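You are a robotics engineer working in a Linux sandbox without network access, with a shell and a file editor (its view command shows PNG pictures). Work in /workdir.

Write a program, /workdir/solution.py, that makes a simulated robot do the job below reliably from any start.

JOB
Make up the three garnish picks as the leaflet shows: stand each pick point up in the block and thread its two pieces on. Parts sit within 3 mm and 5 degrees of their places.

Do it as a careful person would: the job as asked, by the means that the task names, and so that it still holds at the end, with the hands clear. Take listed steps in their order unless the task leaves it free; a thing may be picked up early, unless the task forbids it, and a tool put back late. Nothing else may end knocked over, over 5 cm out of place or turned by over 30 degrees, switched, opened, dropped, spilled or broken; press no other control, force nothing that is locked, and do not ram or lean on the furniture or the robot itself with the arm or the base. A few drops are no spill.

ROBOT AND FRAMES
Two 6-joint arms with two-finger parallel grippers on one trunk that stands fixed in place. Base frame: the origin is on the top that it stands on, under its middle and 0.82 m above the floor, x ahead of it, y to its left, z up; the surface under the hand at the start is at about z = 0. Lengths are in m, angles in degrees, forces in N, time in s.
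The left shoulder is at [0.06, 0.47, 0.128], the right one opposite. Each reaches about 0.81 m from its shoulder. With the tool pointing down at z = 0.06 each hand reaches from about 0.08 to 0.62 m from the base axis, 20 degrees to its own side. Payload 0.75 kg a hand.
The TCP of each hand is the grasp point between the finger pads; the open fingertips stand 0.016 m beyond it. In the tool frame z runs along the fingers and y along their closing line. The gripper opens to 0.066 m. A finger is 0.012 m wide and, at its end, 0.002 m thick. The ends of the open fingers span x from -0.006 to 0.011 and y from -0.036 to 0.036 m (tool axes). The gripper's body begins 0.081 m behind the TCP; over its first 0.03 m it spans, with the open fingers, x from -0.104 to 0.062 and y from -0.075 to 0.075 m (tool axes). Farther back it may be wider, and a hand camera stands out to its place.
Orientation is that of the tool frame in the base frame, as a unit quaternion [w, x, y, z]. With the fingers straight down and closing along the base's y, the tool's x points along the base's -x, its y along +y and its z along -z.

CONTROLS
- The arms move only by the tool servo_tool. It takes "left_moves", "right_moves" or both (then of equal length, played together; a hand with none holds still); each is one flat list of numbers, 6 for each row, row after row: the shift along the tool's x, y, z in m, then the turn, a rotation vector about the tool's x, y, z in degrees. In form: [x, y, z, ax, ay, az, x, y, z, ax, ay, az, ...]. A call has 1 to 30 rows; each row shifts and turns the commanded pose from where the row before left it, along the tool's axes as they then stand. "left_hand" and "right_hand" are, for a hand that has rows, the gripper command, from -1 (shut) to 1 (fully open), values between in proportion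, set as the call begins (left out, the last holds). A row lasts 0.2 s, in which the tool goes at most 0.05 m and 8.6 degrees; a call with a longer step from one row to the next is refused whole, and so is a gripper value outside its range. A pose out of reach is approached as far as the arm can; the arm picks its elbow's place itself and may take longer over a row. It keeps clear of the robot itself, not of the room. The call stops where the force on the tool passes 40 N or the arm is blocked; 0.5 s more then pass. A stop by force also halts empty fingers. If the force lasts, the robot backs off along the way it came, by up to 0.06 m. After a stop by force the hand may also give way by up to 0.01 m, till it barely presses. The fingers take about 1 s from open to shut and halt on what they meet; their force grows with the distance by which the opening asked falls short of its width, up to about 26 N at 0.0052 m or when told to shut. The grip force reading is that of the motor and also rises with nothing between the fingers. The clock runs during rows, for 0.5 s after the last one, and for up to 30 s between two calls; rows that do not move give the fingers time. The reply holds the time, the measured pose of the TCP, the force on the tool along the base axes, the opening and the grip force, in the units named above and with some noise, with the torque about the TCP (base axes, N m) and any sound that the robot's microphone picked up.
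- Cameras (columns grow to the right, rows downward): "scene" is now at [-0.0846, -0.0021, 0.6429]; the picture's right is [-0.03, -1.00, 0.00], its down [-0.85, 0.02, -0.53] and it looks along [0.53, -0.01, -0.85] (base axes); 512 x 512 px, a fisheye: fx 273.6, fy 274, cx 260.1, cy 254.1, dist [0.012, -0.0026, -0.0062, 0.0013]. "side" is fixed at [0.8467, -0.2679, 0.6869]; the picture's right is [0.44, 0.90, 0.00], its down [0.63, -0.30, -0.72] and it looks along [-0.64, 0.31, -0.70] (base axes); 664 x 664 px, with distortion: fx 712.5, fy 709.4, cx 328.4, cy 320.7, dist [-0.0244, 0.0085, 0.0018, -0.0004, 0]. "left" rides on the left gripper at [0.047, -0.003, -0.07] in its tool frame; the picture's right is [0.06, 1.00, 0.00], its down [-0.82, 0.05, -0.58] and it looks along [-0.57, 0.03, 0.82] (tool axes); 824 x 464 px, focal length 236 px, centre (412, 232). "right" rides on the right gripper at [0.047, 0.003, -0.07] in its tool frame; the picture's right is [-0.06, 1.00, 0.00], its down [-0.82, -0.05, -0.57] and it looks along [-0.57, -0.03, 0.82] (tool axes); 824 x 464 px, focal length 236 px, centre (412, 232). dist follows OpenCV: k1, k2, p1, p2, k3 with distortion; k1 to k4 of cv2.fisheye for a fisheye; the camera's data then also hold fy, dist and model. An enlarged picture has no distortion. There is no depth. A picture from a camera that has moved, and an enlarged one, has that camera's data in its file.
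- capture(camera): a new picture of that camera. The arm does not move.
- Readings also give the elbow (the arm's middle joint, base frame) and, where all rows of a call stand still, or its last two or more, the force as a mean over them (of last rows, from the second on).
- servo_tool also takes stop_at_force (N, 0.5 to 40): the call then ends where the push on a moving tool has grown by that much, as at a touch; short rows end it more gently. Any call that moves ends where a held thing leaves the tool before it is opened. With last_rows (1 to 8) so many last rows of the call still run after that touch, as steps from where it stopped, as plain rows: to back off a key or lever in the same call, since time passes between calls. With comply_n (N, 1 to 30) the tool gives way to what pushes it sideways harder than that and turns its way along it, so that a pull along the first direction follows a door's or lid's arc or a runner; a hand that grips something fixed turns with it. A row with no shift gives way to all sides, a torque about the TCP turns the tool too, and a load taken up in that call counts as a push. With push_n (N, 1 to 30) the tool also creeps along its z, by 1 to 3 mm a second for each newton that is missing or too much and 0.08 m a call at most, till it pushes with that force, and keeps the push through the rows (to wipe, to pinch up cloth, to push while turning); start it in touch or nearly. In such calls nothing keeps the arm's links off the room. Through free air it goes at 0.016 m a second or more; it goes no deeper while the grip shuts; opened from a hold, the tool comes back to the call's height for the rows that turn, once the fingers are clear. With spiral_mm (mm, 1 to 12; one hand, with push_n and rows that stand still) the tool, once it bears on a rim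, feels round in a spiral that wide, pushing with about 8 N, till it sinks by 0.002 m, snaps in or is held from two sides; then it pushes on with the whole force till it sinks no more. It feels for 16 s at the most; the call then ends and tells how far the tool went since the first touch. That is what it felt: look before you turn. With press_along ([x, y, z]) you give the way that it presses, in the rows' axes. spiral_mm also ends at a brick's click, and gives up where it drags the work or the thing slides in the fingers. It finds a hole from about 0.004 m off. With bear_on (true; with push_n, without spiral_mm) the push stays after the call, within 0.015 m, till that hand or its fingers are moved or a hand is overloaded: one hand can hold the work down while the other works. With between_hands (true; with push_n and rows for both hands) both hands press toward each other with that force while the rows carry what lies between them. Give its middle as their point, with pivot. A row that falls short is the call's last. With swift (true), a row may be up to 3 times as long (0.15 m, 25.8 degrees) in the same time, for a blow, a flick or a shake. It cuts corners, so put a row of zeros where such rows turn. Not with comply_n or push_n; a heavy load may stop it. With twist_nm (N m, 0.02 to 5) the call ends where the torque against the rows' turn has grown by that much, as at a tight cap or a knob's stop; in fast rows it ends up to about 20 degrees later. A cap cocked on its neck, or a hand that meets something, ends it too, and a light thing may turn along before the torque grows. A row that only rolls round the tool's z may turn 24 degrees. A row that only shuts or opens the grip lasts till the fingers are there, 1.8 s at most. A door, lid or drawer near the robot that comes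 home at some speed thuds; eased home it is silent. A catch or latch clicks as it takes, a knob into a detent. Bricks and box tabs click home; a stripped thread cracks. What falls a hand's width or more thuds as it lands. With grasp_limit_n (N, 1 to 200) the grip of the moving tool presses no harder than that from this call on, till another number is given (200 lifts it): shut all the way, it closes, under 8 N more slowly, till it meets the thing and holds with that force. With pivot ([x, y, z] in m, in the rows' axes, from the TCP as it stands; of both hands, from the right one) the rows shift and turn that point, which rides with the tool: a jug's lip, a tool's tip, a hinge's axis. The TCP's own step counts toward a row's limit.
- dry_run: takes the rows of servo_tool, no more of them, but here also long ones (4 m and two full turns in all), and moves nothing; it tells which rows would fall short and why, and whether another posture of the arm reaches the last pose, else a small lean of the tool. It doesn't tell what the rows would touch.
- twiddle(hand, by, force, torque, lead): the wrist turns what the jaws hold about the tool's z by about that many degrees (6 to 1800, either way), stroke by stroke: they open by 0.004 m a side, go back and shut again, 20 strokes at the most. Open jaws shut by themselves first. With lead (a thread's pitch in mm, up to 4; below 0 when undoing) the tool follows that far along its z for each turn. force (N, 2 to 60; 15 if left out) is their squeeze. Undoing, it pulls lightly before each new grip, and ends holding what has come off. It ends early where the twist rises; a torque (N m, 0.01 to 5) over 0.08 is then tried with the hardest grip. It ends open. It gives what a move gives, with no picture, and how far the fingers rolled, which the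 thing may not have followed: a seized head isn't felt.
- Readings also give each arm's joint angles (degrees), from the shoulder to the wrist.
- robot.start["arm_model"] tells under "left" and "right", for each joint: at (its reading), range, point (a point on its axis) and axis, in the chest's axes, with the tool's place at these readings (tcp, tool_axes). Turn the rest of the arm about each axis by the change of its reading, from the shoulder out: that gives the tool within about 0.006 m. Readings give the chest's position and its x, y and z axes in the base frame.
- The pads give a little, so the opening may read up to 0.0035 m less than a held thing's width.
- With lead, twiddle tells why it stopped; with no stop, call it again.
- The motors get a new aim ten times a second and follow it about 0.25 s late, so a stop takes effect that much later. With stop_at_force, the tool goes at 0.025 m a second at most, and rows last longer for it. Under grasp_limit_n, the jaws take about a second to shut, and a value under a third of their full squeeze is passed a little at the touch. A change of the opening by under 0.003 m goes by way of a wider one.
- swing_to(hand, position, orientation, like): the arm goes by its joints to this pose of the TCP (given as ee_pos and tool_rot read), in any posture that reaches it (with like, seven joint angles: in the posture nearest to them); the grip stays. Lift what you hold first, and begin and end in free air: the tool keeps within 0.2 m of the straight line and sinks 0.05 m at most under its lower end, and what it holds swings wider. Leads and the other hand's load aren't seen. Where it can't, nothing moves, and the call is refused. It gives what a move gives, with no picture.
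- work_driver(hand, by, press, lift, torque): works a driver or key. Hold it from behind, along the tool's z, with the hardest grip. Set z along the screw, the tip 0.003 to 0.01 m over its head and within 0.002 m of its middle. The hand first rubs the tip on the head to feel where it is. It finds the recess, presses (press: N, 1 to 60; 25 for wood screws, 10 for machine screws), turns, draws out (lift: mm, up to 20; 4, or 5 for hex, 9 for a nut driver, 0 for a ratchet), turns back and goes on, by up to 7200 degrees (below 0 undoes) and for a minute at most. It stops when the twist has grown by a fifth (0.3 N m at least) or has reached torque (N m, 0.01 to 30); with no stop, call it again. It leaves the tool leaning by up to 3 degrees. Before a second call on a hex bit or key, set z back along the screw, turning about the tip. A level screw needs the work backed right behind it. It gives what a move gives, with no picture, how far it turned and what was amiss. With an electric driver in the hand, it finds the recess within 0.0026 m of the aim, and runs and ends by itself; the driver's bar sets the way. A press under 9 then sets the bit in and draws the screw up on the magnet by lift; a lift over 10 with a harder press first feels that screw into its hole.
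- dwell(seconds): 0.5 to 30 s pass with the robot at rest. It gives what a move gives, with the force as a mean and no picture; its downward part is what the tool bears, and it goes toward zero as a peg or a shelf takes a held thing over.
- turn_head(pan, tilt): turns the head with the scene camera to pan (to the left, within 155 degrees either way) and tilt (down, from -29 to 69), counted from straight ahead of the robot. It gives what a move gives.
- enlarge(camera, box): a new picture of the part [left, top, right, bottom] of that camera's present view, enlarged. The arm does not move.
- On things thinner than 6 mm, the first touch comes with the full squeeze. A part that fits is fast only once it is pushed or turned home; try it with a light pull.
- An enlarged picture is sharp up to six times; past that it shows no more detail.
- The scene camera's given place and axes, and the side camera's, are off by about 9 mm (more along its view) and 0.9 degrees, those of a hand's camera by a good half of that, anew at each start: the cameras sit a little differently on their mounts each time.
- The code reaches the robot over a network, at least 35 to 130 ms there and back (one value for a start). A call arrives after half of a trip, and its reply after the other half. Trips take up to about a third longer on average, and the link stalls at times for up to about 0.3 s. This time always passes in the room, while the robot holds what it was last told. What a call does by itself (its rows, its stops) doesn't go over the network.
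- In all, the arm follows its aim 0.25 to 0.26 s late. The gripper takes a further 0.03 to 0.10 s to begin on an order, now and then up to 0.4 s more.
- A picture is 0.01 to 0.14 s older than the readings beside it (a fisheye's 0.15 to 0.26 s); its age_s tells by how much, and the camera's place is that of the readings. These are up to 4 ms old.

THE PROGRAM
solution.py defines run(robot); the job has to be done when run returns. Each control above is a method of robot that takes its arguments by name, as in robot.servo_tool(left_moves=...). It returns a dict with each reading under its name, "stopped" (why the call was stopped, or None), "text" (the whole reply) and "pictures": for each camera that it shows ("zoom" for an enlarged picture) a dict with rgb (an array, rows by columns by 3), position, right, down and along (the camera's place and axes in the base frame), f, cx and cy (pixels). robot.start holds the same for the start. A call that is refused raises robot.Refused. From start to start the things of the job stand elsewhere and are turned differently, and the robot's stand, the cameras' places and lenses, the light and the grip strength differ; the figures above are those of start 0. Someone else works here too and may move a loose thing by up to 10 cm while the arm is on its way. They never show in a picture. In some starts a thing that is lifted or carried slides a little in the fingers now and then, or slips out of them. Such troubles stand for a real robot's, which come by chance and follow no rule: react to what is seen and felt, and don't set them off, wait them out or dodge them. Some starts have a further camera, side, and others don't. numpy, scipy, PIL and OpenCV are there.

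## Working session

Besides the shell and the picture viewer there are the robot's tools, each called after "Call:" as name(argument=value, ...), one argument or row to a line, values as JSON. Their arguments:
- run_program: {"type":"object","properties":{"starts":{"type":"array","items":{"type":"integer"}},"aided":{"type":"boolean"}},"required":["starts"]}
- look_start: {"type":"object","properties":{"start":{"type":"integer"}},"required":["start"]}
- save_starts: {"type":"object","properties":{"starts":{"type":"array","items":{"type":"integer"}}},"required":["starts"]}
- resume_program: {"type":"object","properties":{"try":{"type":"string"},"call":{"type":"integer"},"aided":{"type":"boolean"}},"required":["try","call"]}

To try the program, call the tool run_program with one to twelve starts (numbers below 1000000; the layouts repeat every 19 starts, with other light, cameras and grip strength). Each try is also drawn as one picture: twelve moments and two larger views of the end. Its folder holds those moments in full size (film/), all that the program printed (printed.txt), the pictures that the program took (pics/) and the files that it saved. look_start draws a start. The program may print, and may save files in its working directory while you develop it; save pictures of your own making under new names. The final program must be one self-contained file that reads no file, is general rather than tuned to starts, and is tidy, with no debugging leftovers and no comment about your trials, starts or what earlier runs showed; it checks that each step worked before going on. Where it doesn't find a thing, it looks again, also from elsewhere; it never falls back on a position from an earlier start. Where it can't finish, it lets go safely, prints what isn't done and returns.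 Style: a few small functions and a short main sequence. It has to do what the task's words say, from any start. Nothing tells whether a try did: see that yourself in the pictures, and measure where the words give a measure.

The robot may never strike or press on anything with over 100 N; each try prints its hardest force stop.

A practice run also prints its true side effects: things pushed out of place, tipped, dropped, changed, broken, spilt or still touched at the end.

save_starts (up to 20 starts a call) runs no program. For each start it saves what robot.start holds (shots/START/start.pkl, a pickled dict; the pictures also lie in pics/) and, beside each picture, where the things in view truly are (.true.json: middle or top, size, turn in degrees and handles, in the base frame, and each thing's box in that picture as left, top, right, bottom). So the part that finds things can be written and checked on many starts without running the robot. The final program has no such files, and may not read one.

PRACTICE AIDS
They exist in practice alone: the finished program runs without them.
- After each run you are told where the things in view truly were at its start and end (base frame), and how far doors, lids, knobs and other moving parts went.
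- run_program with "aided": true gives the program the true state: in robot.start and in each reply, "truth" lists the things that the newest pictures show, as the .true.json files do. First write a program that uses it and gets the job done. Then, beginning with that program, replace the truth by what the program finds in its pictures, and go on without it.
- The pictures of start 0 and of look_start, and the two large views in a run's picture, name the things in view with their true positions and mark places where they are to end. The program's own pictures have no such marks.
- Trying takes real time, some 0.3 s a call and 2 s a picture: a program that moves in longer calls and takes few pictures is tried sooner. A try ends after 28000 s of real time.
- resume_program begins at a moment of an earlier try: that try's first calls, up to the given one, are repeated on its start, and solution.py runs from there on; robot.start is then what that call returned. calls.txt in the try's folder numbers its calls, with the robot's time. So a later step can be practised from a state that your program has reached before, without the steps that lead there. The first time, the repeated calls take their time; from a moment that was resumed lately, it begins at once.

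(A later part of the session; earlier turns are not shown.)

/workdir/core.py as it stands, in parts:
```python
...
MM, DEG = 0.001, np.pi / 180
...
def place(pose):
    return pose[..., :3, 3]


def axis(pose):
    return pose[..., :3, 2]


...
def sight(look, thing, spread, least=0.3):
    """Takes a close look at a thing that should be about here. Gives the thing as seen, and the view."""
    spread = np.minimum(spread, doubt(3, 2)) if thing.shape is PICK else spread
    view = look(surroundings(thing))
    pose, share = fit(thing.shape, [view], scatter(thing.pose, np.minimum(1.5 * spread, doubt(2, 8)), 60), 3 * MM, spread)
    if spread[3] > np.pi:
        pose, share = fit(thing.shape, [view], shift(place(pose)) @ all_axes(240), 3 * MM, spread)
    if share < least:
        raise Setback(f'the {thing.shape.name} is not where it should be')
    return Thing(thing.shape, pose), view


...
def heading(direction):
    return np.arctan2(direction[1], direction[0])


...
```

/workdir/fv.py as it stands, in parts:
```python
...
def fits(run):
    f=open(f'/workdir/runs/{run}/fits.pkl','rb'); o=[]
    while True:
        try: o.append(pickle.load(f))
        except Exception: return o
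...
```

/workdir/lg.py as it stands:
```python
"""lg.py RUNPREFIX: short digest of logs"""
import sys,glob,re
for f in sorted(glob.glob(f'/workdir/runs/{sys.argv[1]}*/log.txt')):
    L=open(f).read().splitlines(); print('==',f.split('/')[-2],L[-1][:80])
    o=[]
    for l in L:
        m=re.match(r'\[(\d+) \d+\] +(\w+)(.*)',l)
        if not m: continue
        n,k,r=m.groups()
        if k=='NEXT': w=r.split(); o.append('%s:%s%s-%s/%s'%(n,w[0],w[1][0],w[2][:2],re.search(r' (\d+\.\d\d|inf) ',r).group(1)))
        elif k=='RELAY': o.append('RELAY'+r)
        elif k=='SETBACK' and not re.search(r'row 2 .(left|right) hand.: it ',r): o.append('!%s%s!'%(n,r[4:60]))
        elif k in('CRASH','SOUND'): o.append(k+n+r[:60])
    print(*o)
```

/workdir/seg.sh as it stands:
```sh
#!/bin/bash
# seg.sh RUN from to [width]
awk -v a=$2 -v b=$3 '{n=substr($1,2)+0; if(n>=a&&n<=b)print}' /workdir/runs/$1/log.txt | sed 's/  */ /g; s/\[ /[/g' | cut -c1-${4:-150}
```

Call:
run_program(
  starts=[21,22,23,24,26,27,28,30,33,34,36,37],
  aided=true,
)

```text
start 21: the program ran to its end; ended at 863 s after 402 calls; force stops 0; side effects: none; picture: runs/022_start21/film.png
truly, at the start (base frame, m): pick block middle [0.317, 0.029, 0.028], turned -89.0 degrees; bamboo pick middle [0.292, 0.174, 0.016], turned -89.0 degrees; green olive middle [0.22, -0.032, 0.023], turned 20.0 degrees; black olive middle [0.22, -0.169, 0.022], turned -69.0 degrees; bamboo pick middle [0.291, 0.216, 0.016], turned -89.0 degrees; pitted cherry middle [0.148, -0.139, 0.01], turned -15.0 degrees; pitted cherry middle [0.226, 0.114, 0.02], turned 60.0 degrees; bamboo pick middle [0.29, 0.258, 0.016], turned -89.0 degrees; pearl onion middle [0.31, -0.258, 0.01], turned -145.0 degrees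; green olive middle [0.148, 0.009, 0.013], turned 91.0 degrees; teal garnish board middle [0.297, 0.028, 0.005], turned -89.0 degrees; garnish leaflet middle [0.613, 0.048, 0.133], turned -108.0 degrees; tumbler middle [0.245, -0.49, 0.046], turned -90.0 degrees; top tool unit drawer middle [0.18, -0.022, -0.128], slid to 0.0 (shut 0.0, open 0.475)
truly, at the end (base frame, m): pick block middle [0.329, 0.051, 0.028], turned -81.0 degrees; bamboo pick middle [0.337, 0.052, 0.083], turned -81.0 degrees; green olive middle [0.328, 0.121, 0.07], turned -55.0 degrees; black olive middle [0.327, 0.122, 0.095], turned -11.0 degrees; bamboo pick middle [0.348, -0.017, 0.083], turned -81.0 degrees; pitted cherry middle [0.337, 0.052, 0.087], turned -94.0 degrees; pitted cherry middle [0.338, 0.051, 0.067], turned -46.0 degrees; bamboo pick middle [0.327, 0.121, 0.083], turned -81.0 degrees; pearl onion middle [0.349, -0.016, 0.067], turned -44.0 degrees; green olive middle [0.349, -0.017, 0.09], turned 45.0 degrees; tumbler middle [0.245, -0.49, 0.046], turned -90.0 degrees; shot glass middle [0.235, 0.63, 0.03], turned -90.0 degrees; coaster middle [0.26, -0.61, 0.003], turned -90.0 degrees; shot glass middle [0.235, 0.71, 0.03], turned -90.0 degrees; coaster middle [0.25, -0.74, 0.003], turned -70.0 degrees; soda button middle [0.065, -0.74, 0.041], slid to -0.0 (shut 0.0, open 0.004)
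truly, parts that move: top tool unit drawer slides from 0 (shut) to 475 (open) mm: 0 at the start, 0 to 0 on the way, 0 at the end; soda button slides from 0 (shut) to 4 (open) mm: -0 at the start, -0 to -0 on the way, -0 at the end; second tool unit drawer slides from 0 (shut) to 475 (open) mm: 0 at the start, 0 to 0 on the way, 0 at the end
Martini: done
Manhattan: done
Gibson: done

start 22: the program ran to its end; ended at 808 s after 395 calls; force stops 0; side effects: none; picture: runs/022_start22/film.png
truly, at the start (base frame, m): pick block middle [0.259, 0.041, 0.027], turned -7.0 degrees; bamboo pick middle [0.287, 0.166, 0.016], turned -90.0 degrees; green olive middle [0.208, -0.059, 0.023], turned -162.0 degrees; black olive middle [0.14, -0.144, 0.012], turned -169.0 degrees; bamboo pick middle [0.287, 0.208, 0.016], turned -90.0 degrees; pitted cherry middle [0.31, -0.09, 0.02], turned -167.0 degrees; pitted cherry middle [0.177, -0.117, 0.01], turned -94.0 degrees; bamboo pick middle [0.287, 0.25, 0.016], turned -90.0 degrees; pearl onion middle [0.151, -0.1, 0.01], turned 1.0 degrees; green olive middle [0.165, -0.218, 0.013], turned -108.0 degrees; teal garnish board middle [0.29, 0.02, 0.005], turned -90.0 degrees; garnish leaflet middle [0.572, -0.046, 0.133], turned -73.0 degrees; top tool unit drawer middle [0.18, -0.022, -0.128], slid to 0.0 (shut 0.0, open 0.475); tumbler middle [0.245, -0.49, 0.046], turned -90.0 degrees
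truly, at the end (base frame, m): pick block middle [0.258, 0.042, 0.027], turned -6.0 degrees; bamboo pick middle [0.188, 0.057, 0.081], turned 174.0 degrees; green olive middle [0.189, 0.057, 0.068], turned -106.0 degrees; black olive middle [0.187, 0.057, 0.093], turned -104.0 degrees; bamboo pick middle [0.328, 0.042, 0.083], turned 173.0 degrees; pitted cherry middle [0.257, 0.05, 0.066], turned -130.0 degrees; pitted cherry middle [0.256, 0.05, 0.086], turned -88.0 degrees; bamboo pick middle [0.258, 0.049, 0.082], turned 174.0 degrees; pearl onion middle [0.326, 0.042, 0.067], turned 28.0 degrees; green olive middle [0.326, 0.042, 0.09], turned 147.0 degrees; tumbler middle [0.245, -0.49, 0.046], turned -90.0 degrees; shot glass middle [0.235, 0.63, 0.03], turned -90.0 degrees; coaster middle [0.26, -0.61, 0.003], turned -90.0 degrees; shot glass middle [0.235, 0.71, 0.03], turned -90.0 degrees; coaster middle [0.25, -0.74, 0.003], turned -70.0 degrees; soda button middle [0.065, -0.74, 0.041], slid to -0.0 (shut 0.0, open 0.004)
truly, parts that move: top tool unit drawer slides from 0 (shut) to 475 (open) mm: 0 at the start, 0 to 0 on the way, 0 at the end; soda button slides from 0 (shut) to 4 (open) mm: -0 at the start, -0 to -0 on the way, -0 at the end; second tool unit drawer slides from 0 (shut) to 475 (open) mm: 0 at the start, 0 to 0 on the way, 0 at the end
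Martini: done
Manhattan: done
Gibson: done

start 23: the program ran to its end; ended at 835 s after 411 calls; force stops 0; side effects: none; picture: runs/022_start23/film.png
truly, at the start (base frame, m): pick block middle [0.175, -0.209, 0.025], turned 178.0 degrees; bamboo pick middle [0.287, 0.016, 0.016], turned -90.0 degrees; green olive middle [0.409, -0.163, 0.009], turned -69.0 degrees; black olive middle [0.269, -0.407, 0.012], turned -117.0 degrees; bamboo pick middle [0.287, 0.058, 0.016], turned -90.0 degrees; pitted cherry middle [0.208, -0.008, 0.02], turned -106.0 degrees; pitted cherry middle [0.311, -0.021, 0.02], turned -59.0 degrees; bamboo pick middle [0.287, 0.1, 0.016], turned -90.0 degrees; pearl onion middle [0.216, -0.396, 0.01], turned 166.0 degrees; green olive middle [0.159, -0.366, 0.013], turned -163.0 degrees; shot glass middle [0.235, 0.48, 0.03], turned -90.0 degrees; shot glass middle [0.235, 0.56, 0.03], turned -90.0 degrees; tumbler middle [0.245, -0.64, 0.046], turned -90.0 degrees
truly, at the end (base frame, m): pick block middle [0.175, -0.209, 0.025], turned 178.0 degrees; bamboo pick middle [0.101, -0.214, 0.075], turned -92.0 degrees; green olive middle [0.24, -0.221, 0.071], turned 125.0 degrees; black olive middle [0.238, -0.22, 0.096], turned -69.0 degrees; bamboo pick middle [0.24, -0.22, 0.084], turned 178.0 degrees; pitted cherry middle [0.171, -0.217, 0.064], turned 147.0 degrees; pitted cherry middle [0.17, -0.218, 0.083], turned -107.0 degrees; bamboo pick middle [0.171, -0.217, 0.08], turned 178.0 degrees; pearl onion middle [0.101, -0.214, 0.059], turned -149.0 degrees; green olive middle [0.099, -0.214, 0.082], turned -116.0 degrees; shot glass middle [0.235, 0.48, 0.03], turned -90.0 degrees; shot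 glass middle [0.235, 0.56, 0.03], turned -90.0 degrees; tumbler middle [0.245, -0.64, 0.046], turned -90.0 degrees; coaster middle [0.26, -0.76, 0.003], turned -90.0 degrees
truly, parts that move: top tool unit drawer slides from 0 (shut) to 475 (open) mm: 0 at the start, 0 to 0 on the way, 0 at the end; second tool unit drawer slides from 0 (shut) to 475 (open) mm: 0 at the start, 0 to 0 on the way, 0 at the end
Martini: done
Manhattan: done
Gibson: done

start 24: the program ran to its end; ended at 892 s after 424 calls; force stops 0; side effects: none; picture: runs/022_start24/film.png
truly, at the start (base frame, m): pick block middle [0.159, 0.039, 0.023], turned 98.0 degrees; bamboo pick middle [0.297, 0.168, 0.016], turned -89.0 degrees; green olive middle [0.357, 0.091, 0.023], turned 69.0 degrees; black olive middle [0.291, -0.01, 0.022], turned -114.0 degrees; bamboo pick middle [0.296, 0.21, 0.016], turned -89.0 degrees; pitted cherry middle [0.158, -0.22, 0.01], turned -39.0 degrees; pitted cherry middle [0.229, -0.196, 0.02], turned 131.0 degrees; bamboo pick middle [0.296, 0.252, 0.016], turned -89.0 degrees; pearl onion middle [0.317, -0.239, 0.01], turned 22.0 degrees; green olive middle [0.277, 0.127, 0.023], turned -135.0 degrees; teal garnish board middle [0.302, 0.022, 0.005], turned -89.0 degrees; garnish leaflet middle [0.616, -0.111, 0.133], turned -101.0 degrees; tumbler middle [0.245, -0.49, 0.046], turned -90.0 degrees; top tool unit drawer middle [0.18, -0.022, -0.128], slid to 0.0 (shut 0.0, open 0.475)
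truly, at the end (base frame, m): pick block middle [0.159, 0.039, 0.023], turned 97.0 degrees; bamboo pick middle [0.133, 0.106, 0.076], turned 97.0 degrees; green olive middle [0.152, -0.033, 0.063], turned 170.0 degrees; black olive middle [0.146, -0.034, 0.088], turned -99.0 degrees; bamboo pick middle [0.142, 0.036, 0.076], turned 97.0 degrees; pitted cherry middle [0.143, 0.036, 0.06], turned -111.0 degrees; pitted cherry middle [0.14, 0.035, 0.08], turned -125.0 degrees; bamboo pick middle [0.15, -0.033, 0.076], turned 97.0 degrees; pearl onion middle [0.134, 0.106, 0.06], turned 61.0 degrees; green olive middle [0.131, 0.105, 0.083], turned -90.0 degrees; tumbler middle [0.245, -0.49, 0.046], turned -90.0 degrees; shot glass middle [0.235, 0.63, 0.03], turned -90.0 degrees; coaster middle [0.26, -0.61, 0.003], turned -90.0 degrees; shot glass middle [0.235, 0.71, 0.03], turned -90.0 degrees; coaster middle [0.25, -0.74, 0.003], turned -70.0 degrees; soda button middle [0.065, -0.74, 0.041], slid to -0.0 (shut 0.0, open 0.004)
truly, parts that move: top tool unit drawer slides from 0 (shut) to 475 (open) mm: 0 at the start, 0 to 0 on the way, 0 at the end; soda button slides from 0 (shut) to 4 (open) mm: -0 at the start, -0 to -0 on the way, -0 at the end; second tool unit drawer slides from 0 (shut) to 475 (open) mm: 0 at the start, 0 to 0 on the way, 0 at the end
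Martini: done
Manhattan: done
Gibson: done

start 26: the program ran to its end; ended at 701 s after 365 calls; force stops 0; side effects: none; picture: runs/022_start26/film.png
truly, at the start (base frame, m): pick block middle [0.31, 0.02, 0.028], turned -90.0 degrees; bamboo pick middle [0.287, 0.166, 0.016], turned -90.0 degrees; green olive middle [0.185, -0.15, 0.013], turned 9.0 degrees; black olive middle [0.221, 0.101, 0.022], turned 167.0 degrees; bamboo pick middle [0.287, 0.208, 0.016], turned -90.0 degrees; pitted cherry middle [0.166, -0.197, 0.01], turned -105.0 degrees; pitted cherry middle [0.375, -0.223, 0.02], turned -67.0 degrees; bamboo pick middle [0.287, 0.25, 0.016], turned -90.0 degrees; pearl onion middle [0.155, -0.079, 0.01], turned 30.0 degrees; green olive middle [0.199, 0.022, 0.023], turned -25.0 degrees; teal garnish board middle [0.29, 0.02, 0.005], turned -90.0 degrees; garnish leaflet middle [0.638, 0.091, 0.133], turned -82.0 degrees; tumbler middle [0.245, -0.49, 0.046], turned -90.0 degrees; top tool unit drawer middle [0.18, -0.022, -0.128], slid to 0.0 (shut 0.0, open 0.475)
truly, at the end (base frame, m): pick block middle [0.31, 0.02, 0.028], turned -90.0 degrees; bamboo pick middle [0.318, 0.09, 0.083], turned 180.0 degrees; green olive middle [0.185, -0.15, 0.013], turned 9.0 degrees; black olive middle [0.221, 0.101, 0.022], turned 167.0 degrees; bamboo pick middle [0.318, 0.02, 0.083], turned -89.0 degrees; pitted cherry middle [0.166, -0.197, 0.01], turned -105.0 degrees; pitted cherry middle [0.318, 0.02, 0.067], turned 151.0 degrees; bamboo pick middle [0.318, -0.051, 0.083], turned -90.0 degrees; pearl onion middle [0.155, -0.079, 0.01], turned 30.0 degrees; green olive middle [0.319, 0.09, 0.07], turned -105.0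 degrees; tumbler middle [0.245, -0.49, 0.046], turned -90.0 degrees; shot glass middle [0.235, 0.63, 0.03], turned -90.0 degrees; coaster middle [0.26, -0.61, 0.003], turned -90.0 degrees; shot glass middle [0.235, 0.71, 0.03], turned -90.0 degrees; coaster middle [0.25, -0.74, 0.003], turned -70.0 degrees; soda button middle [0.065, -0.74, 0.041], slid to -0.0 (shut 0.0, open 0.004)
truly, parts that move: top tool unit drawer slides from 0 (shut) to 475 (open) mm: 0 at the start, 0 to 0 on the way, 0 at the end; soda button slides from 0 (shut) to 4 (open) mm: -0 at the start, -0 to -0 on the way, -0 at the end
Giving up: the onion lies otherwise than it seemed.
Martini: not done, lacks black olive
Manhattan: not done, lacks cherry
Gibson: not done, lacks onion, green olive

start 27: the program ran to its end; ended at 835 s after 397 calls; force stops 0; side effects: none; picture: runs/022_start27/film.png
truly, at the start (base frame, m): pick block middle [0.285, -0.078, 0.028], turned 38.0 degrees; bamboo pick middle [0.3, 0.071, 0.016], turned -90.0 degrees; green olive middle [0.394, -0.265, 0.023], turned -57.0 degrees; black olive middle [0.219, -0.22, 0.022], turned 18.0 degrees; bamboo pick middle [0.3, 0.113, 0.016], turned -90.0 degrees; pitted cherry middle [0.139, -0.288, 0.01], turned -46.0 degrees; pitted cherry middle [0.293, -0.363, 0.01], turned -68.0 degrees; bamboo pick middle [0.3, 0.155, 0.016], turned -90.0 degrees; pearl onion middle [0.292, -0.387, 0.01], turned 85.0 degrees; green olive middle [0.28, -0.229, 0.023], turned -73.0 degrees; shot glass middle [0.235, 0.53, 0.03], turned -90.0 degrees; shot glass middle [0.235, 0.61, 0.03], turned -90.0 degrees; tumbler middle [0.245, -0.59, 0.046], turned -90.0 degrees; coaster middle [0.26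, -0.71, 0.003], turned -90.0 degrees
truly, at the end (base frame, m): pick block middle [0.285, -0.078, 0.028], turned 38.0 degrees; bamboo pick middle [0.281, -0.072, 0.083], turned 128.0 degrees; green olive middle [0.226, -0.114, 0.07], turned -101.0 degrees; black olive middle [0.225, -0.114, 0.095], turned -55.0 degrees; bamboo pick middle [0.225, -0.115, 0.083], turned -142.0 degrees; pitted cherry middle [0.281, -0.072, 0.087], turned 64.0 degrees; pitted cherry middle [0.281, -0.071, 0.067], turned 174.0 degrees; bamboo pick middle [0.336, -0.029, 0.083], turned 129.0 degrees; pearl onion middle [0.337, -0.03, 0.067], turned 34.0 degrees; green olive middle [0.336, -0.029, 0.09], turned -94.0 degrees; shot glass middle [0.235, 0.53, 0.03], turned -90.0 degrees; tumbler middle [0.245, -0.59, 0.046], turned -90.0 degrees; shot glass middle [0.235, 0.61, 0.03], turned -90.0 degrees; coaster middle [0.26, -0.71, 0.003], turned -90.0 degrees
truly, parts that move: top tool unit drawer slides from 0 (shut) to 475 (open) mm: 0 at the start, 0 to 0 on the way, 0 at the end; second tool unit drawer slides from 0 (shut) to 475 (open) mm: 0 at the start, 0 to 0 on the way, 0 at the end
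Martini: done
Manhattan: done
Gibson: done

start 28: the program ran to its end; ended at 798 s after 382 calls; force stops 0; side effects: none; picture: runs/022_start28/film.png
truly, at the start (base frame, m): pick block middle [0.31, -0.18, 0.028], turned -90.0 degrees; bamboo pick middle [0.287, -0.034, 0.016], turned -90.0 degrees; green olive middle [0.398, -0.246, 0.013], turned -175.0 degrees; black olive middle [0.171, -0.123, 0.012], turned 44.0 degrees; bamboo pick middle [0.287, 0.008, 0.016], turned -90.0 degrees; pitted cherry middle [0.216, -0.481, 0.01], turned 99.0 degrees; pitted cherry middle [0.35, -0.335, 0.02], turned -41.0 degrees; bamboo pick middle [0.287, 0.05, 0.016], turned -90.0 degrees; pearl onion middle [0.181, -0.398, 0.01], turned 31.0 degrees; green olive middle [0.168, -0.238, 0.013], turned -33.0 degrees; shot glass middle [0.235, 0.43, 0.03], turned -90.0 degrees; shot glass middle [0.235, 0.51, 0.03], turned -90.0 degrees; teal garnish board middle [0.29, -0.18, 0.005], turned -90.0 degrees; garnish leaflet middle [0.644, -0.282, 0.133], turned -88.0 degrees
truly, at the end (base frame, m): pick block middle [0.31, -0.18, 0.028], turned -90.0 degrees; bamboo pick middle [0.318, -0.18, 0.083], turned -90.0 degrees; green olive middle [0.318, -0.251, 0.09], turned 136.0 degrees; black olive middle [0.319, -0.111, 0.095], turned 143.0 degrees; bamboo pick middle [0.318, -0.25, 0.083], turned 0.0 degrees; pitted cherry middle [0.317, -0.18, 0.087], turned -39.0 degrees; pitted cherry middle [0.319, -0.181, 0.067], turned -2.0 degrees; bamboo pick middle [0.318, -0.111, 0.083], turned -180.0 degrees; pearl onion middle [0.318, -0.25, 0.067], turned -167.0 degrees; green olive middle [0.318, -0.11, 0.07], turned -153.0 degrees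; shot glass middle [0.235, 0.43, 0.03], turned -90.0 degrees; shot glass middle [0.235, 0.51, 0.03], turned -90.0 degrees; tumbler middle [0.245, -0.69, 0.046], turned -90.0 degrees; teal garnish board middle [0.29, -0.18, 0.005], turned -90.0 degrees
truly, parts that move: top tool unit drawer slides from 0 (shut) to 475 (open) mm: 0 at the start, 0 to 0 on the way, 0 at the end; second tool unit drawer slides from 0 (shut) to 475 (open) mm: 0 at the start, 0 to 0 on the way, 0 at the end; third tool unit drawer slides from 0 (shut) to 475 (open) mm: 0 at the start, 0 to 0 on the way, 0 at the end
Martini: done
Manhattan: done
Gibson: done

start 30: the program ran to its end; ended at 807 s after 389 calls; force stops 0; side effects: none; picture: runs/022_start30/film.png
truly, at the start (base frame, m): pick block middle [0.301, 0.049, 0.028], turned -86.0 degrees; bamboo pick middle [0.268, 0.193, 0.016], turned -86.0 degrees; green olive middle [0.175, -0.071, 0.009], turned 92.0 degrees; black olive middle [0.316, -0.153, 0.022], turned 3.0 degrees; bamboo pick middle [0.265, 0.235, 0.016], turned -86.0 degrees; pitted cherry middle [0.213, 0.099, 0.02], turned -77.0 degrees; pitted cherry middle [0.384, -0.167, 0.02], turned -23.0 degrees; bamboo pick middle [0.262, 0.277, 0.016], turned -86.0 degrees; pearl onion middle [0.215, 0.031, 0.02], turned -147.0 degrees; green olive middle [0.165, -0.246, 0.013], turned -45.0 degrees; teal garnish board middle [0.281, 0.048, 0.005], turned -86.0 degrees; garnish leaflet middle [0.654, -0.054, 0.133], turned -91.0 degrees; tumbler middle [0.245, -0.49, 0.046], turned -90.0 degrees; top tool unit drawer middle [0.18, -0.022, -0.128], slid to 0.0 (shut 0.0, open 0.475)
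truly, at the end (base frame, m): pick block middle [0.301, 0.049, 0.028], turned -86.0 degrees; bamboo pick middle [0.314, -0.02, 0.083], turned -86.0 degrees; green olive middle [0.314, -0.021, 0.09], turned 43.0 degrees; black olive middle [0.304, 0.119, 0.095], turned 58.0 degrees; bamboo pick middle [0.309, 0.05, 0.083], turned -86.0 degrees; pitted cherry middle [0.309, 0.051, 0.067], turned 160.0 degrees; pitted cherry middle [0.31, 0.049, 0.087], turned 17.0 degrees; bamboo pick middle [0.305, 0.12, 0.083], turned -86.0 degrees; pearl onion middle [0.313, -0.02, 0.067], turned -78.0 degrees; green olive middle [0.303, 0.119, 0.07], turned 11.0 degrees; tumbler middle [0.245, -0.49, 0.046], turned -90.0 degrees; shot glass middle [0.235, 0.63, 0.03], turned -90.0 degrees; coaster middle [0.26, -0.61, 0.003], turned -90.0 degrees; shot glass middle [0.235, 0.71, 0.03], turned -90.0 degrees; coaster middle [0.25, -0.74, 0.003], turned -70.0 degrees; soda button middle [0.065, -0.74, 0.041], slid to -0.0 (shut 0.0, open 0.004)
truly, parts that move: top tool unit drawer slides from 0 (shut) to 475 (open) mm: 0 at the start, 0 to 0 on the way, 0 at the end; soda button slides from 0 (shut) to 4 (open) mm: -0 at the start, -0 to -0 on the way, -0 at the end
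Martini: done
Manhattan: done
Gibson: done

start 33: the program ran to its end; ended at 788 s after 387 calls; force stops 0; side effects: none; picture: runs/022_start33/film.png
truly, at the start (base frame, m): pick block middle [0.296, -0.094, 0.028], turned 165.0 degrees; bamboo pick middle [0.287, 0.016, 0.016], turned -90.0 degrees; green olive middle [0.323, -0.333, 0.023], turned 90.0 degrees; black olive middle [0.318, -0.433, 0.012], turned -114.0 degrees; bamboo pick middle [0.287, 0.058, 0.016], turned -90.0 degrees; pitted cherry middle [0.185, -0.396, 0.01], turned 94.0 degrees; pitted cherry middle [0.272, -0.213, 0.02], turned -75.0 degrees; bamboo pick middle [0.287, 0.1, 0.016], turned -90.0 degrees; pearl onion middle [0.163, -0.218, 0.01], turned 92.0 degrees; green olive middle [0.145, -0.267, 0.013], turned 173.0 degrees; shot glass middle [0.235, 0.48, 0.03], turned -90.0 degrees; tumbler middle [0.245, -0.64, 0.046], turned -90.0 degrees; shot glass middle [0.235, 0.56, 0.03], turned -90.0 degrees; coaster middle [0.26, -0.76, 0.003], turned -90.0 degrees; teal garnish board middle [0.29, -0.13, 0.005], turned -90.0 degrees
truly, at the end (base frame, m): pick block middle [0.296, -0.094, 0.028], turned 165.0 degrees; bamboo pick middle [0.226, -0.084, 0.083], turned 165.0 degrees; green olive middle [0.362, -0.12, 0.07], turned 166.0 degrees; black olive middle [0.362, -0.121, 0.095], turned -23.0 degrees; bamboo pick middle [0.294, -0.102, 0.083], turned 166.0 degrees; pitted cherry middle [0.294, -0.104, 0.087], turned 48.0 degrees; pitted cherry middle [0.293, -0.103, 0.067], turned -120.0 degrees; bamboo pick middle [0.362, -0.12, 0.083], turned 165.0 degrees; pearl onion middle [0.226, -0.084, 0.067], turned 39.0 degrees; green olive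 middle [0.226, -0.084, 0.09], turned 29.0 degrees; shot glass middle [0.235, 0.48, 0.03], turned -90.0 degrees; shot glass middle [0.235, 0.56, 0.03], turned -90.0 degrees; tumbler middle [0.245, -0.64, 0.046], turned -90.0 degrees; coaster middle [0.26, -0.76, 0.003], turned -90.0 degrees
truly, parts that move: top tool unit drawer slides from 0 (shut) to 475 (open) mm: 0 at the start, 0 to 0 on the way, 0 at the end; second tool unit drawer slides from 0 (shut) to 475 (open) mm: 0 at the start, 0 to 0 on the way, 0 at the end; third tool unit drawer slides from 0 (shut) to 475 (open) mm: 0 at the start, 0 to 0 on the way, 0 at the end
Martini: done
Manhattan: done
Gibson: done

start 34: the program ran to its end; ended at 832 s after 404 calls; force stops 0; side effects: none; picture: runs/022_start34/film.png
truly, at the start (base frame, m): pick block middle [0.31, 0.016, 0.028], turned -91.0 degrees; bamboo pick middle [0.291, 0.162, 0.016], turned -91.0 degrees; green olive middle [0.17, -0.184, 0.009], turned 53.0 degrees; black olive middle [0.136, 0.003, 0.012], turned -105.0 degrees; bamboo pick middle [0.292, 0.204, 0.016], turned -91.0 degrees; pitted cherry middle [0.234, 0.038, 0.02], turned 56.0 degrees; pitted cherry middle [0.307, -0.201, 0.02], turned -166.0 degrees; bamboo pick middle [0.293, 0.246, 0.016], turned -91.0 degrees; pearl onion middle [0.206, -0.093, 0.02], turned -37.0 degrees; green olive middle [0.158, -0.091, 0.013], turned -17.0 degrees; teal garnish board middle [0.29, 0.016, 0.005], turned -91.0 degrees; garnish leaflet middle [0.546, 0.089, 0.133], turned -101.0 degrees; tumbler middle [0.245, -0.49, 0.046], turned -90.0 degrees; top tool unit drawer middle [0.18, -0.022, -0.128], slid to 0.0 (shut 0.0, open 0.475)
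truly, at the end (base frame, m): pick block middle [0.31, 0.016, 0.028], turned -91.0 degrees; bamboo pick middle [0.32, 0.085, 0.083], turned -91.0 degrees; green olive middle [0.316, -0.055, 0.09], turned -128.0 degrees; black olive middle [0.319, 0.086, 0.095], turned -172.0 degrees; bamboo pick middle [0.318, 0.015, 0.083], turned -91.0 degrees; pitted cherry middle [0.318, 0.015, 0.087], turned -21.0 degrees; pitted cherry middle [0.319, 0.015, 0.067], turned -140.0 degrees; bamboo pick middle [0.317, -0.055, 0.083], turned -91.0 degrees; pearl onion middle [0.316, -0.056, 0.067], turned 72.0 degrees; green olive middle [0.319, 0.086, 0.07], turned -100.0 degrees; tumbler middle [0.245, -0.49, 0.046], turned -90.0 degrees; shot glass middle [0.235, 0.63, 0.03], turned -90.0 degrees; coaster middle [0.26, -0.61, 0.003], turned -90.0 degrees; shot glass middle [0.235, 0.71, 0.03], turned -90.0 degrees; coaster middle [0.25, -0.74, 0.003], turned -70.0 degrees; soda button middle [0.065, -0.74, 0.041], slid to -0.0 (shut 0.0, open 0.004)
truly, parts that move: top tool unit drawer slides from 0 (shut) to 475 (open) mm: 0 at the start, 0 to 0 on the way, 0 at the end; soda button slides from 0 (shut) to 4 (open) mm: -0 at the start, -0 to -0 on the way, -0 at the end; second tool unit drawer slides from 0 (shut) to 475 (open) mm: 0 at the start, 0 to 0 on the way, 0 at the end
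Martini: done
Manhattan: done
Gibson: done

start 36: the program ran to its end; ended at 831 s after 405 calls; force stops 0; side effects: none; picture: runs/022_start36/film.png
truly, at the start (base frame, m): pick block middle [0.31, 0.038, 0.028], turned -90.0 degrees; bamboo pick middle [0.286, 0.184, 0.016], turned -90.0 degrees; green olive middle [0.238, -0.001, 0.023], turned 82.0 degrees; black olive middle [0.141, 0.043, 0.012], turned -151.0 degrees; bamboo pick middle [0.285, 0.226, 0.016], turned -90.0 degrees; pitted cherry middle [0.149, 0.0, 0.01], turned 154.0 degrees; pitted cherry middle [0.435, -0.188, 0.01], turned -65.0 degrees; bamboo pick middle [0.285, 0.268, 0.016], turned -90.0 degrees; pearl onion middle [0.275, -0.267, 0.01], turned 176.0 degrees; green olive middle [0.171, 0.177, 0.009], turned 114.0 degrees; teal garnish board middle [0.29, 0.038, 0.005], turned -90.0 degrees; garnish leaflet middle [0.614, -0.099, 0.133], turned -101.0 degrees; top tool unit drawer middle [0.18, -0.022, -0.128], slid to 0.0 (shut 0.0, open 0.475); tumbler middle [0.245, -0.49, 0.046], turned -90.0 degrees
truly, at the end (base frame, m): pick block middle [0.317, 0.07, 0.028], turned -92.0 degrees; bamboo pick middle [0.327, 0.139, 0.083], turned -92.0 degrees; green olive middle [0.328, 0.14, 0.07], turned 56.0 degrees; black olive middle [0.328, 0.138, 0.095], turned 152.0 degrees; bamboo pick middle [0.325, 0.069, 0.083], turned -92.0 degrees; pitted cherry middle [0.326, 0.069, 0.067], turned 117.0 degrees; pitted cherry middle [0.327, 0.069, 0.087], turned 119.0 degrees; bamboo pick middle [0.323, 0.0, 0.083], turned -92.0 degrees; pearl onion middle [0.321, 0.0, 0.067], turned -136.0 degrees; green olive middle [0.323, 0.0, 0.09], turned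 -149.0 degrees; tumbler middle [0.245, -0.49, 0.046], turned -90.0 degrees; shot glass middle [0.235, 0.63, 0.03], turned -90.0 degrees; coaster middle [0.26, -0.61, 0.003], turned -90.0 degrees; shot glass middle [0.235, 0.71, 0.03], turned -90.0 degrees; coaster middle [0.25, -0.74, 0.003], turned -70.0 degrees; soda button middle [0.065, -0.74, 0.041], slid to -0.0 (shut 0.0, open 0.004)
truly, parts that move: top tool unit drawer slides from 0 (shut) to 475 (open) mm: 0 at the start, 0 to 0 on the way, 0 at the end; soda button slides from 0 (shut) to 4 (open) mm: -0 at the start, -0 to -0 on the way, -0 at the end
Martini: done
Manhattan: done
Gibson: done

start 37: the program ran to its end; ended at 785 s after 393 calls; force stops 0; side effects: none; picture: runs/022_start37/film.png
truly, at the start (base frame, m): pick block middle [0.253, 0.049, 0.027], turned 162.0 degrees; bamboo pick middle [0.287, 0.166, 0.016], turned -90.0 degrees; green olive middle [0.208, -0.255, 0.009], turned 176.0 degrees; black olive middle [0.238, -0.285, 0.012], turned -43.0 degrees; bamboo pick middle [0.287, 0.208, 0.016], turned -90.0 degrees; pitted cherry middle [0.29, -0.157, 0.02], turned -165.0 degrees; pitted cherry middle [0.369, -0.212, 0.02], turned -49.0 degrees; bamboo pick middle [0.287, 0.25, 0.016], turned -90.0 degrees; pearl onion middle [0.178, -0.123, 0.01], turned 141.0 degrees; green olive middle [0.294, -0.097, 0.023], turned 158.0 degrees; teal garnish board middle [0.29, 0.02, 0.005], turned -90.0 degrees; garnish leaflet middle [0.564, 0.148, 0.133], turned -75.0 degrees; tumbler middle [0.245, -0.49, 0.046], turned -90.0 degrees; top tool unit drawer middle [0.18, -0.022, -0.128], slid to 0.0 (shut 0.0, open 0.475)
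truly, at the end (base frame, m): pick block middle [0.253, 0.049, 0.027], turned 162.0 degrees; bamboo pick middle [0.316, 0.019, 0.083], turned 161.0 degrees; green olive middle [0.182, 0.063, 0.088], turned -96.0 degrees; black olive middle [0.315, 0.02, 0.095], turned -148.0 degrees; bamboo pick middle [0.25, 0.041, 0.082], turned 162.0 degrees; pitted cherry middle [0.249, 0.041, 0.066], turned 171.0 degrees; pitted cherry middle [0.248, 0.041, 0.086], turned -62.0 degrees; bamboo pick middle [0.183, 0.063, 0.081], turned 162.0 degrees; pearl onion middle [0.183, 0.063, 0.065], turned 152.0 degrees; green olive middle [0.315, 0.019, 0.07], turned -132.0 degrees; tumbler middle [0.245, -0.49, 0.046], turned -90.0 degrees; shot glass middle [0.235, 0.63, 0.03], turned -90.0 degrees; coaster middle [0.26, -0.61, 0.003], turned -90.0 degrees; shot glass middle [0.235, 0.71, 0.03], turned -90.0 degrees; coaster middle [0.25, -0.74, 0.003], turned -70.0 degrees; soda button middle [0.065, -0.74, 0.041], slid to -0.0 (shut 0.0, open 0.004)
truly, parts that move: top tool unit drawer slides from 0 (shut) to 475 (open) mm: 0 at the start, 0 to 0 on the way, 0 at the end; soda button slides from 0 (shut) to 4 (open) mm: -0 at the start, -0 to -0 on the way, -0 at the end
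Martini: done
Manhattan: done
Gibson: done
```

```bash
cd /workdir; python lg.py 022 | sed 's/ is not where it should be/?/g' | cut -c1-800
```

```text
== 022_start21 [402 863] END cpu 66 MB 212
96:1l-pi/0.24 127:0l-pi/0.10 160:2l-pi/0.10 !175 block?! 195:0l-gr/0.01 230:1l-ch/0.08 266:2r-on/0.11 301:2l-gr/0.01 336:0l-bl/0.05 370:1l-ch/0.11
== 022_start22 [395 808] END cpu 65 MB 218
95:0l-pi/0.15 126:1l-pi/0.11 158:2l-pi/0.11 190:0l-gr/0.00 222:1r-ch/0.08 255:2l-on/0.11 291:0l-bl/0.00 327:2r-gr/0.04 364:1r-ch/0.17
== 022_start23 [411 834] END cpu 66 MB 210
95:0l-pi/0.17 131:1l-pi/0.25 168:2r-pi/0.36 202:1r-ch/0.07 240:0r-gr/0.26 273:2r-on/0.28 306:0r-bl/0.05 339:1r-ch/0.07 372:2r-gr/0.48 !375 green olive?! 385:2r-gr/0.14
== 022_start24 [424 892] END cpu 70 MB 210
95:0l-pi/0.06 129:1l-pi/0.06 161:2l-pi/0.07 195:0r-gr/0.00 229:1r-ch/0.14 !246 cherry did not go onto the point! !250 pick's point?! 269:2r-on/0.19 304:0r-bl/0.01 339:2l-gr/0.01 !348 left arm was stopped: stopped in row 11 (left hand): th! 358:2r-gr/0.01 395:1r-ch/0.16
== 022_start26 [365 701] END cpu 79 MB 211
!73 block is not to be seen! 100:0l-pi/0.29 132:1l-pi/0.06 !146 block?! 164:2l-pi/0.06 !178 block?! 201:0l-gr/0.00 242:1r-ch/0.05 276:2r-on/0.12 !280 onion?! 291:2l-on/1.44 RELAY left 0.39 !295 onion?! 306:2r-on/0.09 !310 onion lies otherwise than it seemed! 321:2r-on/0.48 !325 onion lies otherwise than it seemed! 336:2r-on/0.15 !347 right hand is empty! 358:2r-on/0.09 !362 onion lies otherwise than it seemed!
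== 022_start27 [397 835] END cpu 66 MB 212
96:1l-pi/0.17 129:0l-pi/0.20 163:2l-pi/0.20 201:0r-gr/0.02 234:1r-ch/0.11 266:2r-on/0.11 302:2r-gr/0.03 335:0r-bl/0.03 368:1r-ch/0.16
== 022_start28 [382 798] END cpu 64 MB 215
93:1r-pi/0.23 123:0l-pi/0.13 154:2r-pi/0.25 194:0r-gr/0.04 226:1r-ch/0.09 257:2r-on/0.64 !270 pick's point?! 290:0r-bl/0.03 323:2r-gr/0.05 357:1r-ch/0.30
== 022_start30 [389 807] END cpu 63 MB 212
94:1l-pi/0.11 !114 block?! 130:2l-pi/0.30 163:0l-pi/0.10 193:1l-ch/0.08 228:0r-gr/0.09 263:2r-on/0.11 297:0r-bl/0.05 330:1r-ch/0.12 363:2r-gr/0.35
== 022_start33 [387 788] END cpu 64 MB 212
94:0l-pi/0.11 131:1l-pi/0.11 165:2l-pi/0.15 204:0r-gr/0.03 237:1r-ch/0.08 267:2r-on/0.12 299:0r-bl/0.04 331:2r-gr/0.05 363:1r-ch/0.50 !376 pick's point?!
== 022_start34 [404 832] END cpu 64 MB 214
95:0l-pi/0.25 129:1l-pi/0.10 !144 block?! 162:2l-pi/0.11 !177 block?! 201:0l-gr/0.00 239:1r-ch/0.08 275:2r-on/0.11 308:0l-bl/0.01 344:1l-ch/0.10 376:2r-gr/0.22
== 022_start36 [405 831] END cpu 66 MB 213
95:0l-pi/0.24 140:1l-pi/0.19 173:2l-pi/0.10 !187 block?! 206:0l-gr/0.01 240:1l-ch/0.09 275:2r-on/0.11 307:0l-bl/0.02 340:2l-gr/0.21 377:1r-ch/0.55
== 022_start37 [393 785] END cpu 65 MB 216
93:0l-pi/0.10 125:1l-pi/0.10 156:2l-pi/0.10 190:0l-gr/0.00 229:1r-ch/0.07 264:2r-on/0.12 299:0r-bl/0.04 333:1r-ch/0.08 367:2r-gr/0.19
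```

```bash
cd /workdir; python - <<'E'
from fv import *
for r in ('022_start21','022_start36'):
    o=[]
    for i,f in enumerate(fits(r)):
        if f[0]=='block' and 'survey' in f[1] and len(f[2])==1: o.append('%d:%.0f,%.0f,%.1f'%(f[2][0][0],*(place(f[-1][0])[:2]*1e3),heading(f[-1][0][:,0])/DEG))
    print(r,*o)
E
./seg.sh 022_start36 95 126 130; ./seg.sh 022_start26 270 365 120| grep "onion"
```

```text
022_start21 21:318,25,-89.1 64:318,25,-89.1 96:318,25,-89.1 127:330,47,-81.3 160:330,47,-81.4 195:330,47,-81.4 230:330,47,-81.4 266:330,47,-81.3 301:330,47,-81.3 336:330,47,-81.3 370:330,47,-81.3
022_start36 21:308,20,-90.5 63:308,20,-90.5 95:308,20,-90.5 140:316,52,-92.7 173:316,52,-92.7 206:316,52,-92.8 240:316,52,-92.7 275:316,52,-92.7 307:316,52,-92.7 340:316,52,-92.7 377:316,52,-92.7
[95 169] NEXT 0 left pick 0.24 [0.23 0.17 0.02] -20
[96 182] open 40.0 -> 40.0
[98 187] fit#48 sight<fetch pick 0.58 [0.77 -0.3 -0.06 0.17 -0.06 0.84]
[99 190] open 22.0 -> 21.9
[100 192] glide [-2.76 4.07 -3.4 ] [-0.61 0.43 -0.36]
[103 197] settle [-0.38 1.61 -0.81] [-0.28 0.11 -0.16]
[104 200] glide [-3.79 5.06 -3.38] [-0.64 0.6 -0.44]
[114 218] settle [-0.08 0.43 -1.21] [0.02 -0.08 -0.09]
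[115 220] open 0.0 -> 10.9
[116 223] glide [-4.17 4.08 -3.98] [-0.33 0.51 -0.46]
[117 223] fit#49 sight<in_hand pick 0.76 [-1.13 -0.61 0.01 0.18 -0.48 -0.92]
[117 223] load [22.59 -0.73 22.38] [-0.94 -0. -0.35]
[118 229] carry tilt 69 [-82.75 13.98 113.6 80.93 70.06 -118.84]
[119 229] fit#50 sight<in_hand pick 0.72 [0.16 -0.24 -0.19 -0.04 0.04 0.29]
[119 229] load [22.56 -0.74 22. ] [-0.94 -0. -0.35]
[120 233] glide [-1.05 2.49 -1.51] [-0.22 0.29 0.5 ]
[121 233] fit#51 sight<confirm block 0.57 [0.01 0.02 -0.02 -0.01 0. -0.01]
[122 236] glide [-0.63 0.95 -0.69] [0.15 0.1 0.05]
[126 243] settle [-0.06 0.98 -0.45] [-0.14 -0.1 -0.15]
[276 538] NEXT 2 right onion 0.12 [0.12 -0.08 0.01] 0
[280 550] fit#107 sight<fetch onion 0.18 [1.3 2.6 1.92 7.22 7.62 6.47]
[280 550] fit#108 sight<fetch onion 0.23 [0.02 0.43 0.22 -7.55 54.15 2.5 ]
[280 550] SETBACK the onion is not where it should be
[291 559] fit#112 sight<seek onion 0.30 [-1.99 -0.45 -1.57 -25.8 -5.94 2.82]
[291 559] fit#113 sight<seek onion 0.39 [-0.41 -0.71 -0.71 -63.91 60.15 70.32]
[291 559] NEXT 2 left onion 1.44 [0.23 0.07 0.08] -50
[295 580] fit#114 sight<fetch onion 0.16 [-0.09 -0.65 1.45 -4.6 12.17 -1.76]
[295 580] fit#115 sight<fetch onion 0.17 [0.82 0.03 0.71 65.28 66.01 -65.27]
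[295 580] SETBACK the onion is not where it should be
[306 592] fit#119 sight<seek onion 0.23 [-1.36 3.35 -0.81 -1.73 -15.03 8.62]
[306 592] fit#120 sight<seek onion 0.36 [0.06 -0.31 0.75 63.98 62.72 -69.73]
[306 592] NEXT 2 right onion 0.09 [0.23 -0.07 0.08] -50
[310 605] fit#121 sight<fetch onion 0.18 [-0.39 4.48 1.23 1.31 0.09 0.85]
[310 605] fit#122 sight<fetch onion 0.35 [0.36 -1.22 3.2 -1.96 84.85 -0.87]
[310 605] SETBACK the onion lies otherwise than it seemed
[321 614] fit#126 sight<seek onion 0.30 [-0.75 0.33 -1.4 42.94 -8.25 -17.7 ]
[321 614] fit#127 sight<seek onion 0.35 [-0.47 -0.25 0.44 64.35 57.36 -72.68]
[321 614] NEXT 2 right onion 0.48 [0.23 -0.03 0.08] -50
[325 627] fit#128 sight<fetch onion 0.23 [-0.57 4.25 -2.51 -12.04 2.43 5.99]
[325 627] fit#129 sight<fetch onion 0.36 [0.35 -3.87 1.98 -0.47 84.31 0.52]
[325 627] SETBACK the onion lies otherwise than it seemed
[336 636] fit#133 sight<seek onion 0.31 [-0.67 1.3 -0.96 16.9 -10.07 -0.19]
[336 636] fit#134 sight<seek onion 0.40 [-0.24 0.03 -2.91 -3.26 60.83 -4.28]
[336 636] NEXT 2 right onion 0.15 [0.23 0.04 0.08] 0
[340 650] fit#135 sight<fetch onion 0.35 [-0.79 1.18 2.07 -1.3 5.85 -11.07]
[340 650] fit#136 sight<fetch onion 0.38 [-0.06 0.05 0.14 -3.25 66.77 -3.22]
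[358 678] fit#140 sight<seek onion 0.23 [-0.92 3.49 -0.5 -0.66 -18.67 3.86]
[358 678] fit#141 sight<seek onion 0.35 [0.12 -0.41 0.7 65.65 60.03 -66.51]
[358 678] NEXT 2 right onion 0.09 [0.23 -0.07 0.08] -50
[362 691] fit#142 sight<fetch onion 0.21 [1.3 3.99 2.34 3.32 13.36 2.7 ]
[362 691] fit#143 sight<fetch onion 0.38 [0.65 0.16 0.2 -0.52 85.08 0.48]
[362 691] SETBACK the onion lies otherwise than it seemed
```

```bash
cd /workdir && ./seg.sh 022_start36 127 134 200; echo; ./seg.sh 022_start21 99 121 170 | grep -v "open\|fit#4"; grep "seek onion" runs/022_start26/log.txt | head -3 | cut -c1-60; python fv.py 022_start26 -s320 19 108 113 122 136 >/dev/null;  python fv.py 022_start26 -f -s550 19 108 113 >/dev/null
```

```text
[127 263] STOOD [0.35 -0.04 1.19]
[128 265] open 22.0 -> 22.0
[130 270] glide [-4.15 0.8 -10.43] [-0.11 1.25 1.21]
[133 278] fit#52 sight<confirm pick's point 0.74 [0.38 0.01 0.03 0.22 -0.12 -0. ]
[133 278] CHECKPOINT [1, 0, 0]

[101 208] glide [-0.63 0.13 -1.88] [-0.06 0.21 -0.38]
[101 208] settle [-0.63 0.13 -1.88] [-0.06 0.21 -0.38]
[102 211] glide [-0.87 0.47 -1.2 ] [-0.27 0.14 -0.01]
[104 214] settle [-0.11 -0.23 -0.29] [0.1 0.03 -0.07]
[106 220] glide [-0.95 0.85 -3.11] [-0.44 0.26 -0.03]
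[107 220] load [21.9 -1.1 23.01] [-0.93 0.01 -0.36]
[108 226] carry tilt 69 [-83.07 26.86 91.63 76.94 73.39 -110.8 ]
[109 226] fit#50 sight<in_hand pick 0.82 [0.34 0.04 -0.25 0.1 0.12 -0.15]
[109 226] load [21.97 -1.07 22.78] [-0.93 0.01 -0.36]
[110 230] glide [-1.14 0.25 -3.1 ] [0.25 0.18 0.03]
[111 230] fit#51 sight<confirm block 0.35 [-0. 0.01 0. 0. -0. 0. ]
[112 233] glide [-0.83 -0.11 -0.56] [0.19 0.04 0.18]
[113 235] settle [-0.75 -0.19 -0.05] [-0.01 0.02 -0.1 ]
[114 253] STOOD [0.59 1.04 1.46]
[117 261] glide [3.06 3.05 -9.36] [-1.1 0.65 1.01]
[120 270] fit#52 sight<confirm pick's point 0.60 [0.24 0.01 0. 0. -0.05 0. ]
[120 270] CHECKPOINT [0, 1, 0]
[30 16]   fit#18 sight<seek onion 0.55 [0.38 0.67 3.19 0.8  
[30 16]   fit#19 sight<seek onion 0.57 [ -0.88   0.3    2.59
[291 559]   fit#112 sight<seek onion 0.30 [ -1.99  -0.45  -1
```

View /workdir/v/m.png

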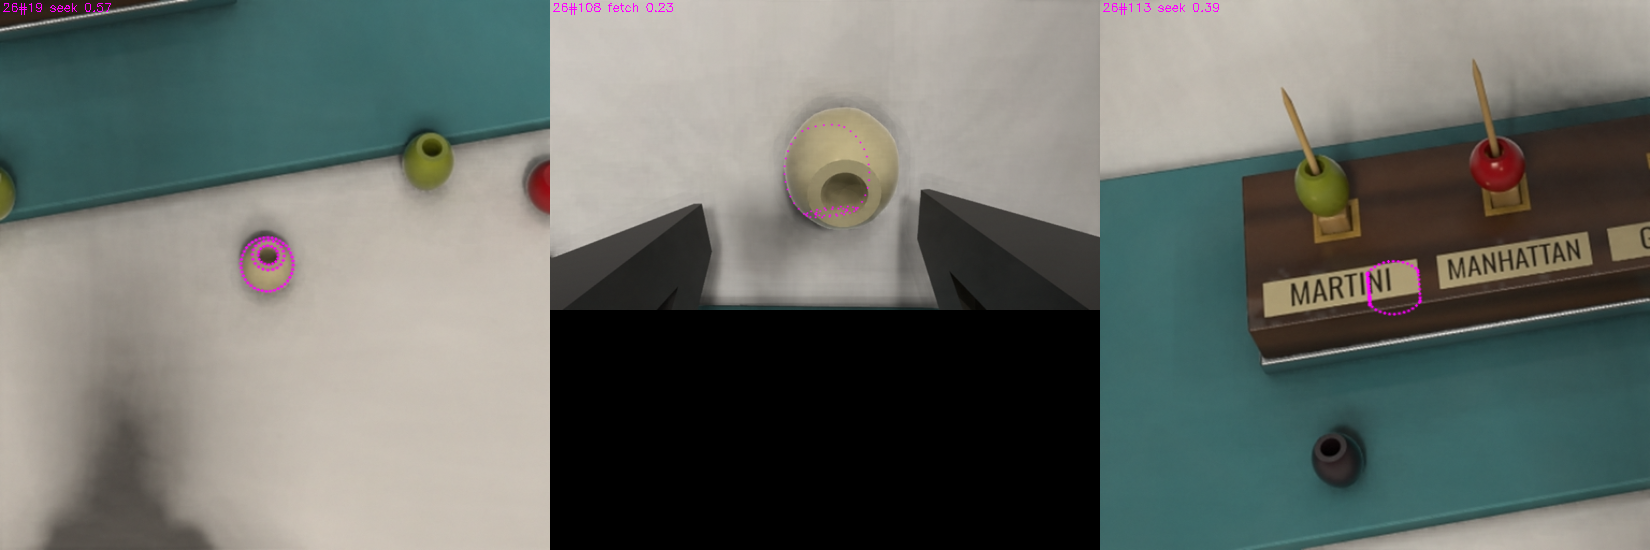

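```bash
cd /workdir && python - <<'E'
from fv import *
for r in sorted(glob.glob('runs/02[2]*')+glob.glob('runs/019*')):
    F=fits(r[5:]); B=[f for f in F if f[0]=='board']; K=[f for f in F if f[0]=='block' and 'survey' in f[1] and len(f[2])==1]
    print(r[14:],'%.2f'%B[0][-1][1],place(B[0][-1][0])[2:]*1e3,axis(B[0][-1][0])[:2]/DEG,'| later',[round(f[-1][0][2,3]*1e3) for f in B[1:6]],'blk %.2f'%K[0][-1][1],place(K[0][-1][0])[2:]*1e3,axis(K[0][-1][0])[:2]/DEG)
E
grep " cal " runs/022_start26/log.txt | tail -1 | sed 's/  */ /g'; python fv.py 022_start26 -f -s400 0 > /dev/null
```

```text
0 0.91 [-1.71] [-0.57 -0.64] | later [0, 0, 0, 0, 0] blk 0.92 [47.09] [ 0.04 -0.01]
1 0.77 [-11.74] [-0.27  0.24] | later [0, 0, 0, 0, 0] blk 0.85 [41.39] [-8.31 -0.62]
12 0.90 [15.66] [-1.15  0.35] | later [0, 0, 0, 0, 0] blk 0.90 [36.5] [-0.07  0.02]
21 0.94 [9.78] [-0.92  0.02] | later [0, 0, 0, 0, 0] blk 0.86 [46.88] [-0.03 -0.04]
4 0.83 [1.9] [0.13 0.28] | later [0, 0, 0, 0, 0] blk 0.89 [43.38] [-3.83 -0.13]
6 0.85 [-20.88] [ 0.45 -0.36] | later [0, 0, 0, 0, 0] blk 0.89 [45.07] [-0.98  0.14]
21 0.94 [9.91] [-0.93 -0.02] | later [0, 0, 0, 0, 0] blk 0.87 [46.79] [ 0.01 -0.  ]
22 0.77 [-7.67] [0.16 0.3 ] | later [0, 0, 0, 0, 0] blk 0.94 [45.64] [-0.81  0.18]
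23 0.82 [-6.14] [ 0.45 -0.66] | later [0, 0, 0, 0, 0] blk 0.74 [43.8] [-3.75 -0.05]
24 0.75 [-5.12] [ 0.12 -0.64] | later [0, 0, 0, 0, 0] blk 0.90 [41.44] [-8.33 -1.13]
26 0.74 [3.21] [-4.48 -0.09] | later [-1, 23, 23, 23, 23] blk 0.92 [68.01] [3.95 0.47]
27 0.83 [-7.39] [ 0.36 -0.43] | later [0, 0, 0, 0, 0] blk 0.80 [46.48] [-0.13  0.09]
28 0.93 [-8.63] [0.05 0.05] | later [0, 0, 0, 0, 0] blk 0.87 [46.02] [-0.07 -0.02]
30 0.92 [1.61] [-0.35  0.14] | later [0, 0, 0, 0, 0] blk 0.86 [47.06] [ 0.06 -0.05]
33 0.88 [3.82] [-0.02 -0.3 ] | later [0, 0, 0, 0, 0] blk 0.84 [46.48] [-0.2   0.02]
34 0.94 [-2.84] [0.92 0.15] | later [0, 0, 0, 0, 0] blk 0.93 [46.93] [-0.01  0.03]
36 0.94 [17.19] [-0.06 -0.62] | later [0, 0, 0, 0, 0] blk 0.94 [46.75] [0.02 0.  ]
37 0.78 [4.2] [-0.58 -0.1 ] | later [0, 0, 0, 0, 0] blk 0.87 [45.94] [-0.95 -0.06]
[89 162] cal [1.61 1.93 1.33 0.84 1.63 0.99 0.51 1.25] [-37.7 0.45 41.2 -0.77 3.56 0.22] [ 1.55 0.29 -0.19 -3.23 -0.21 0.91]
```

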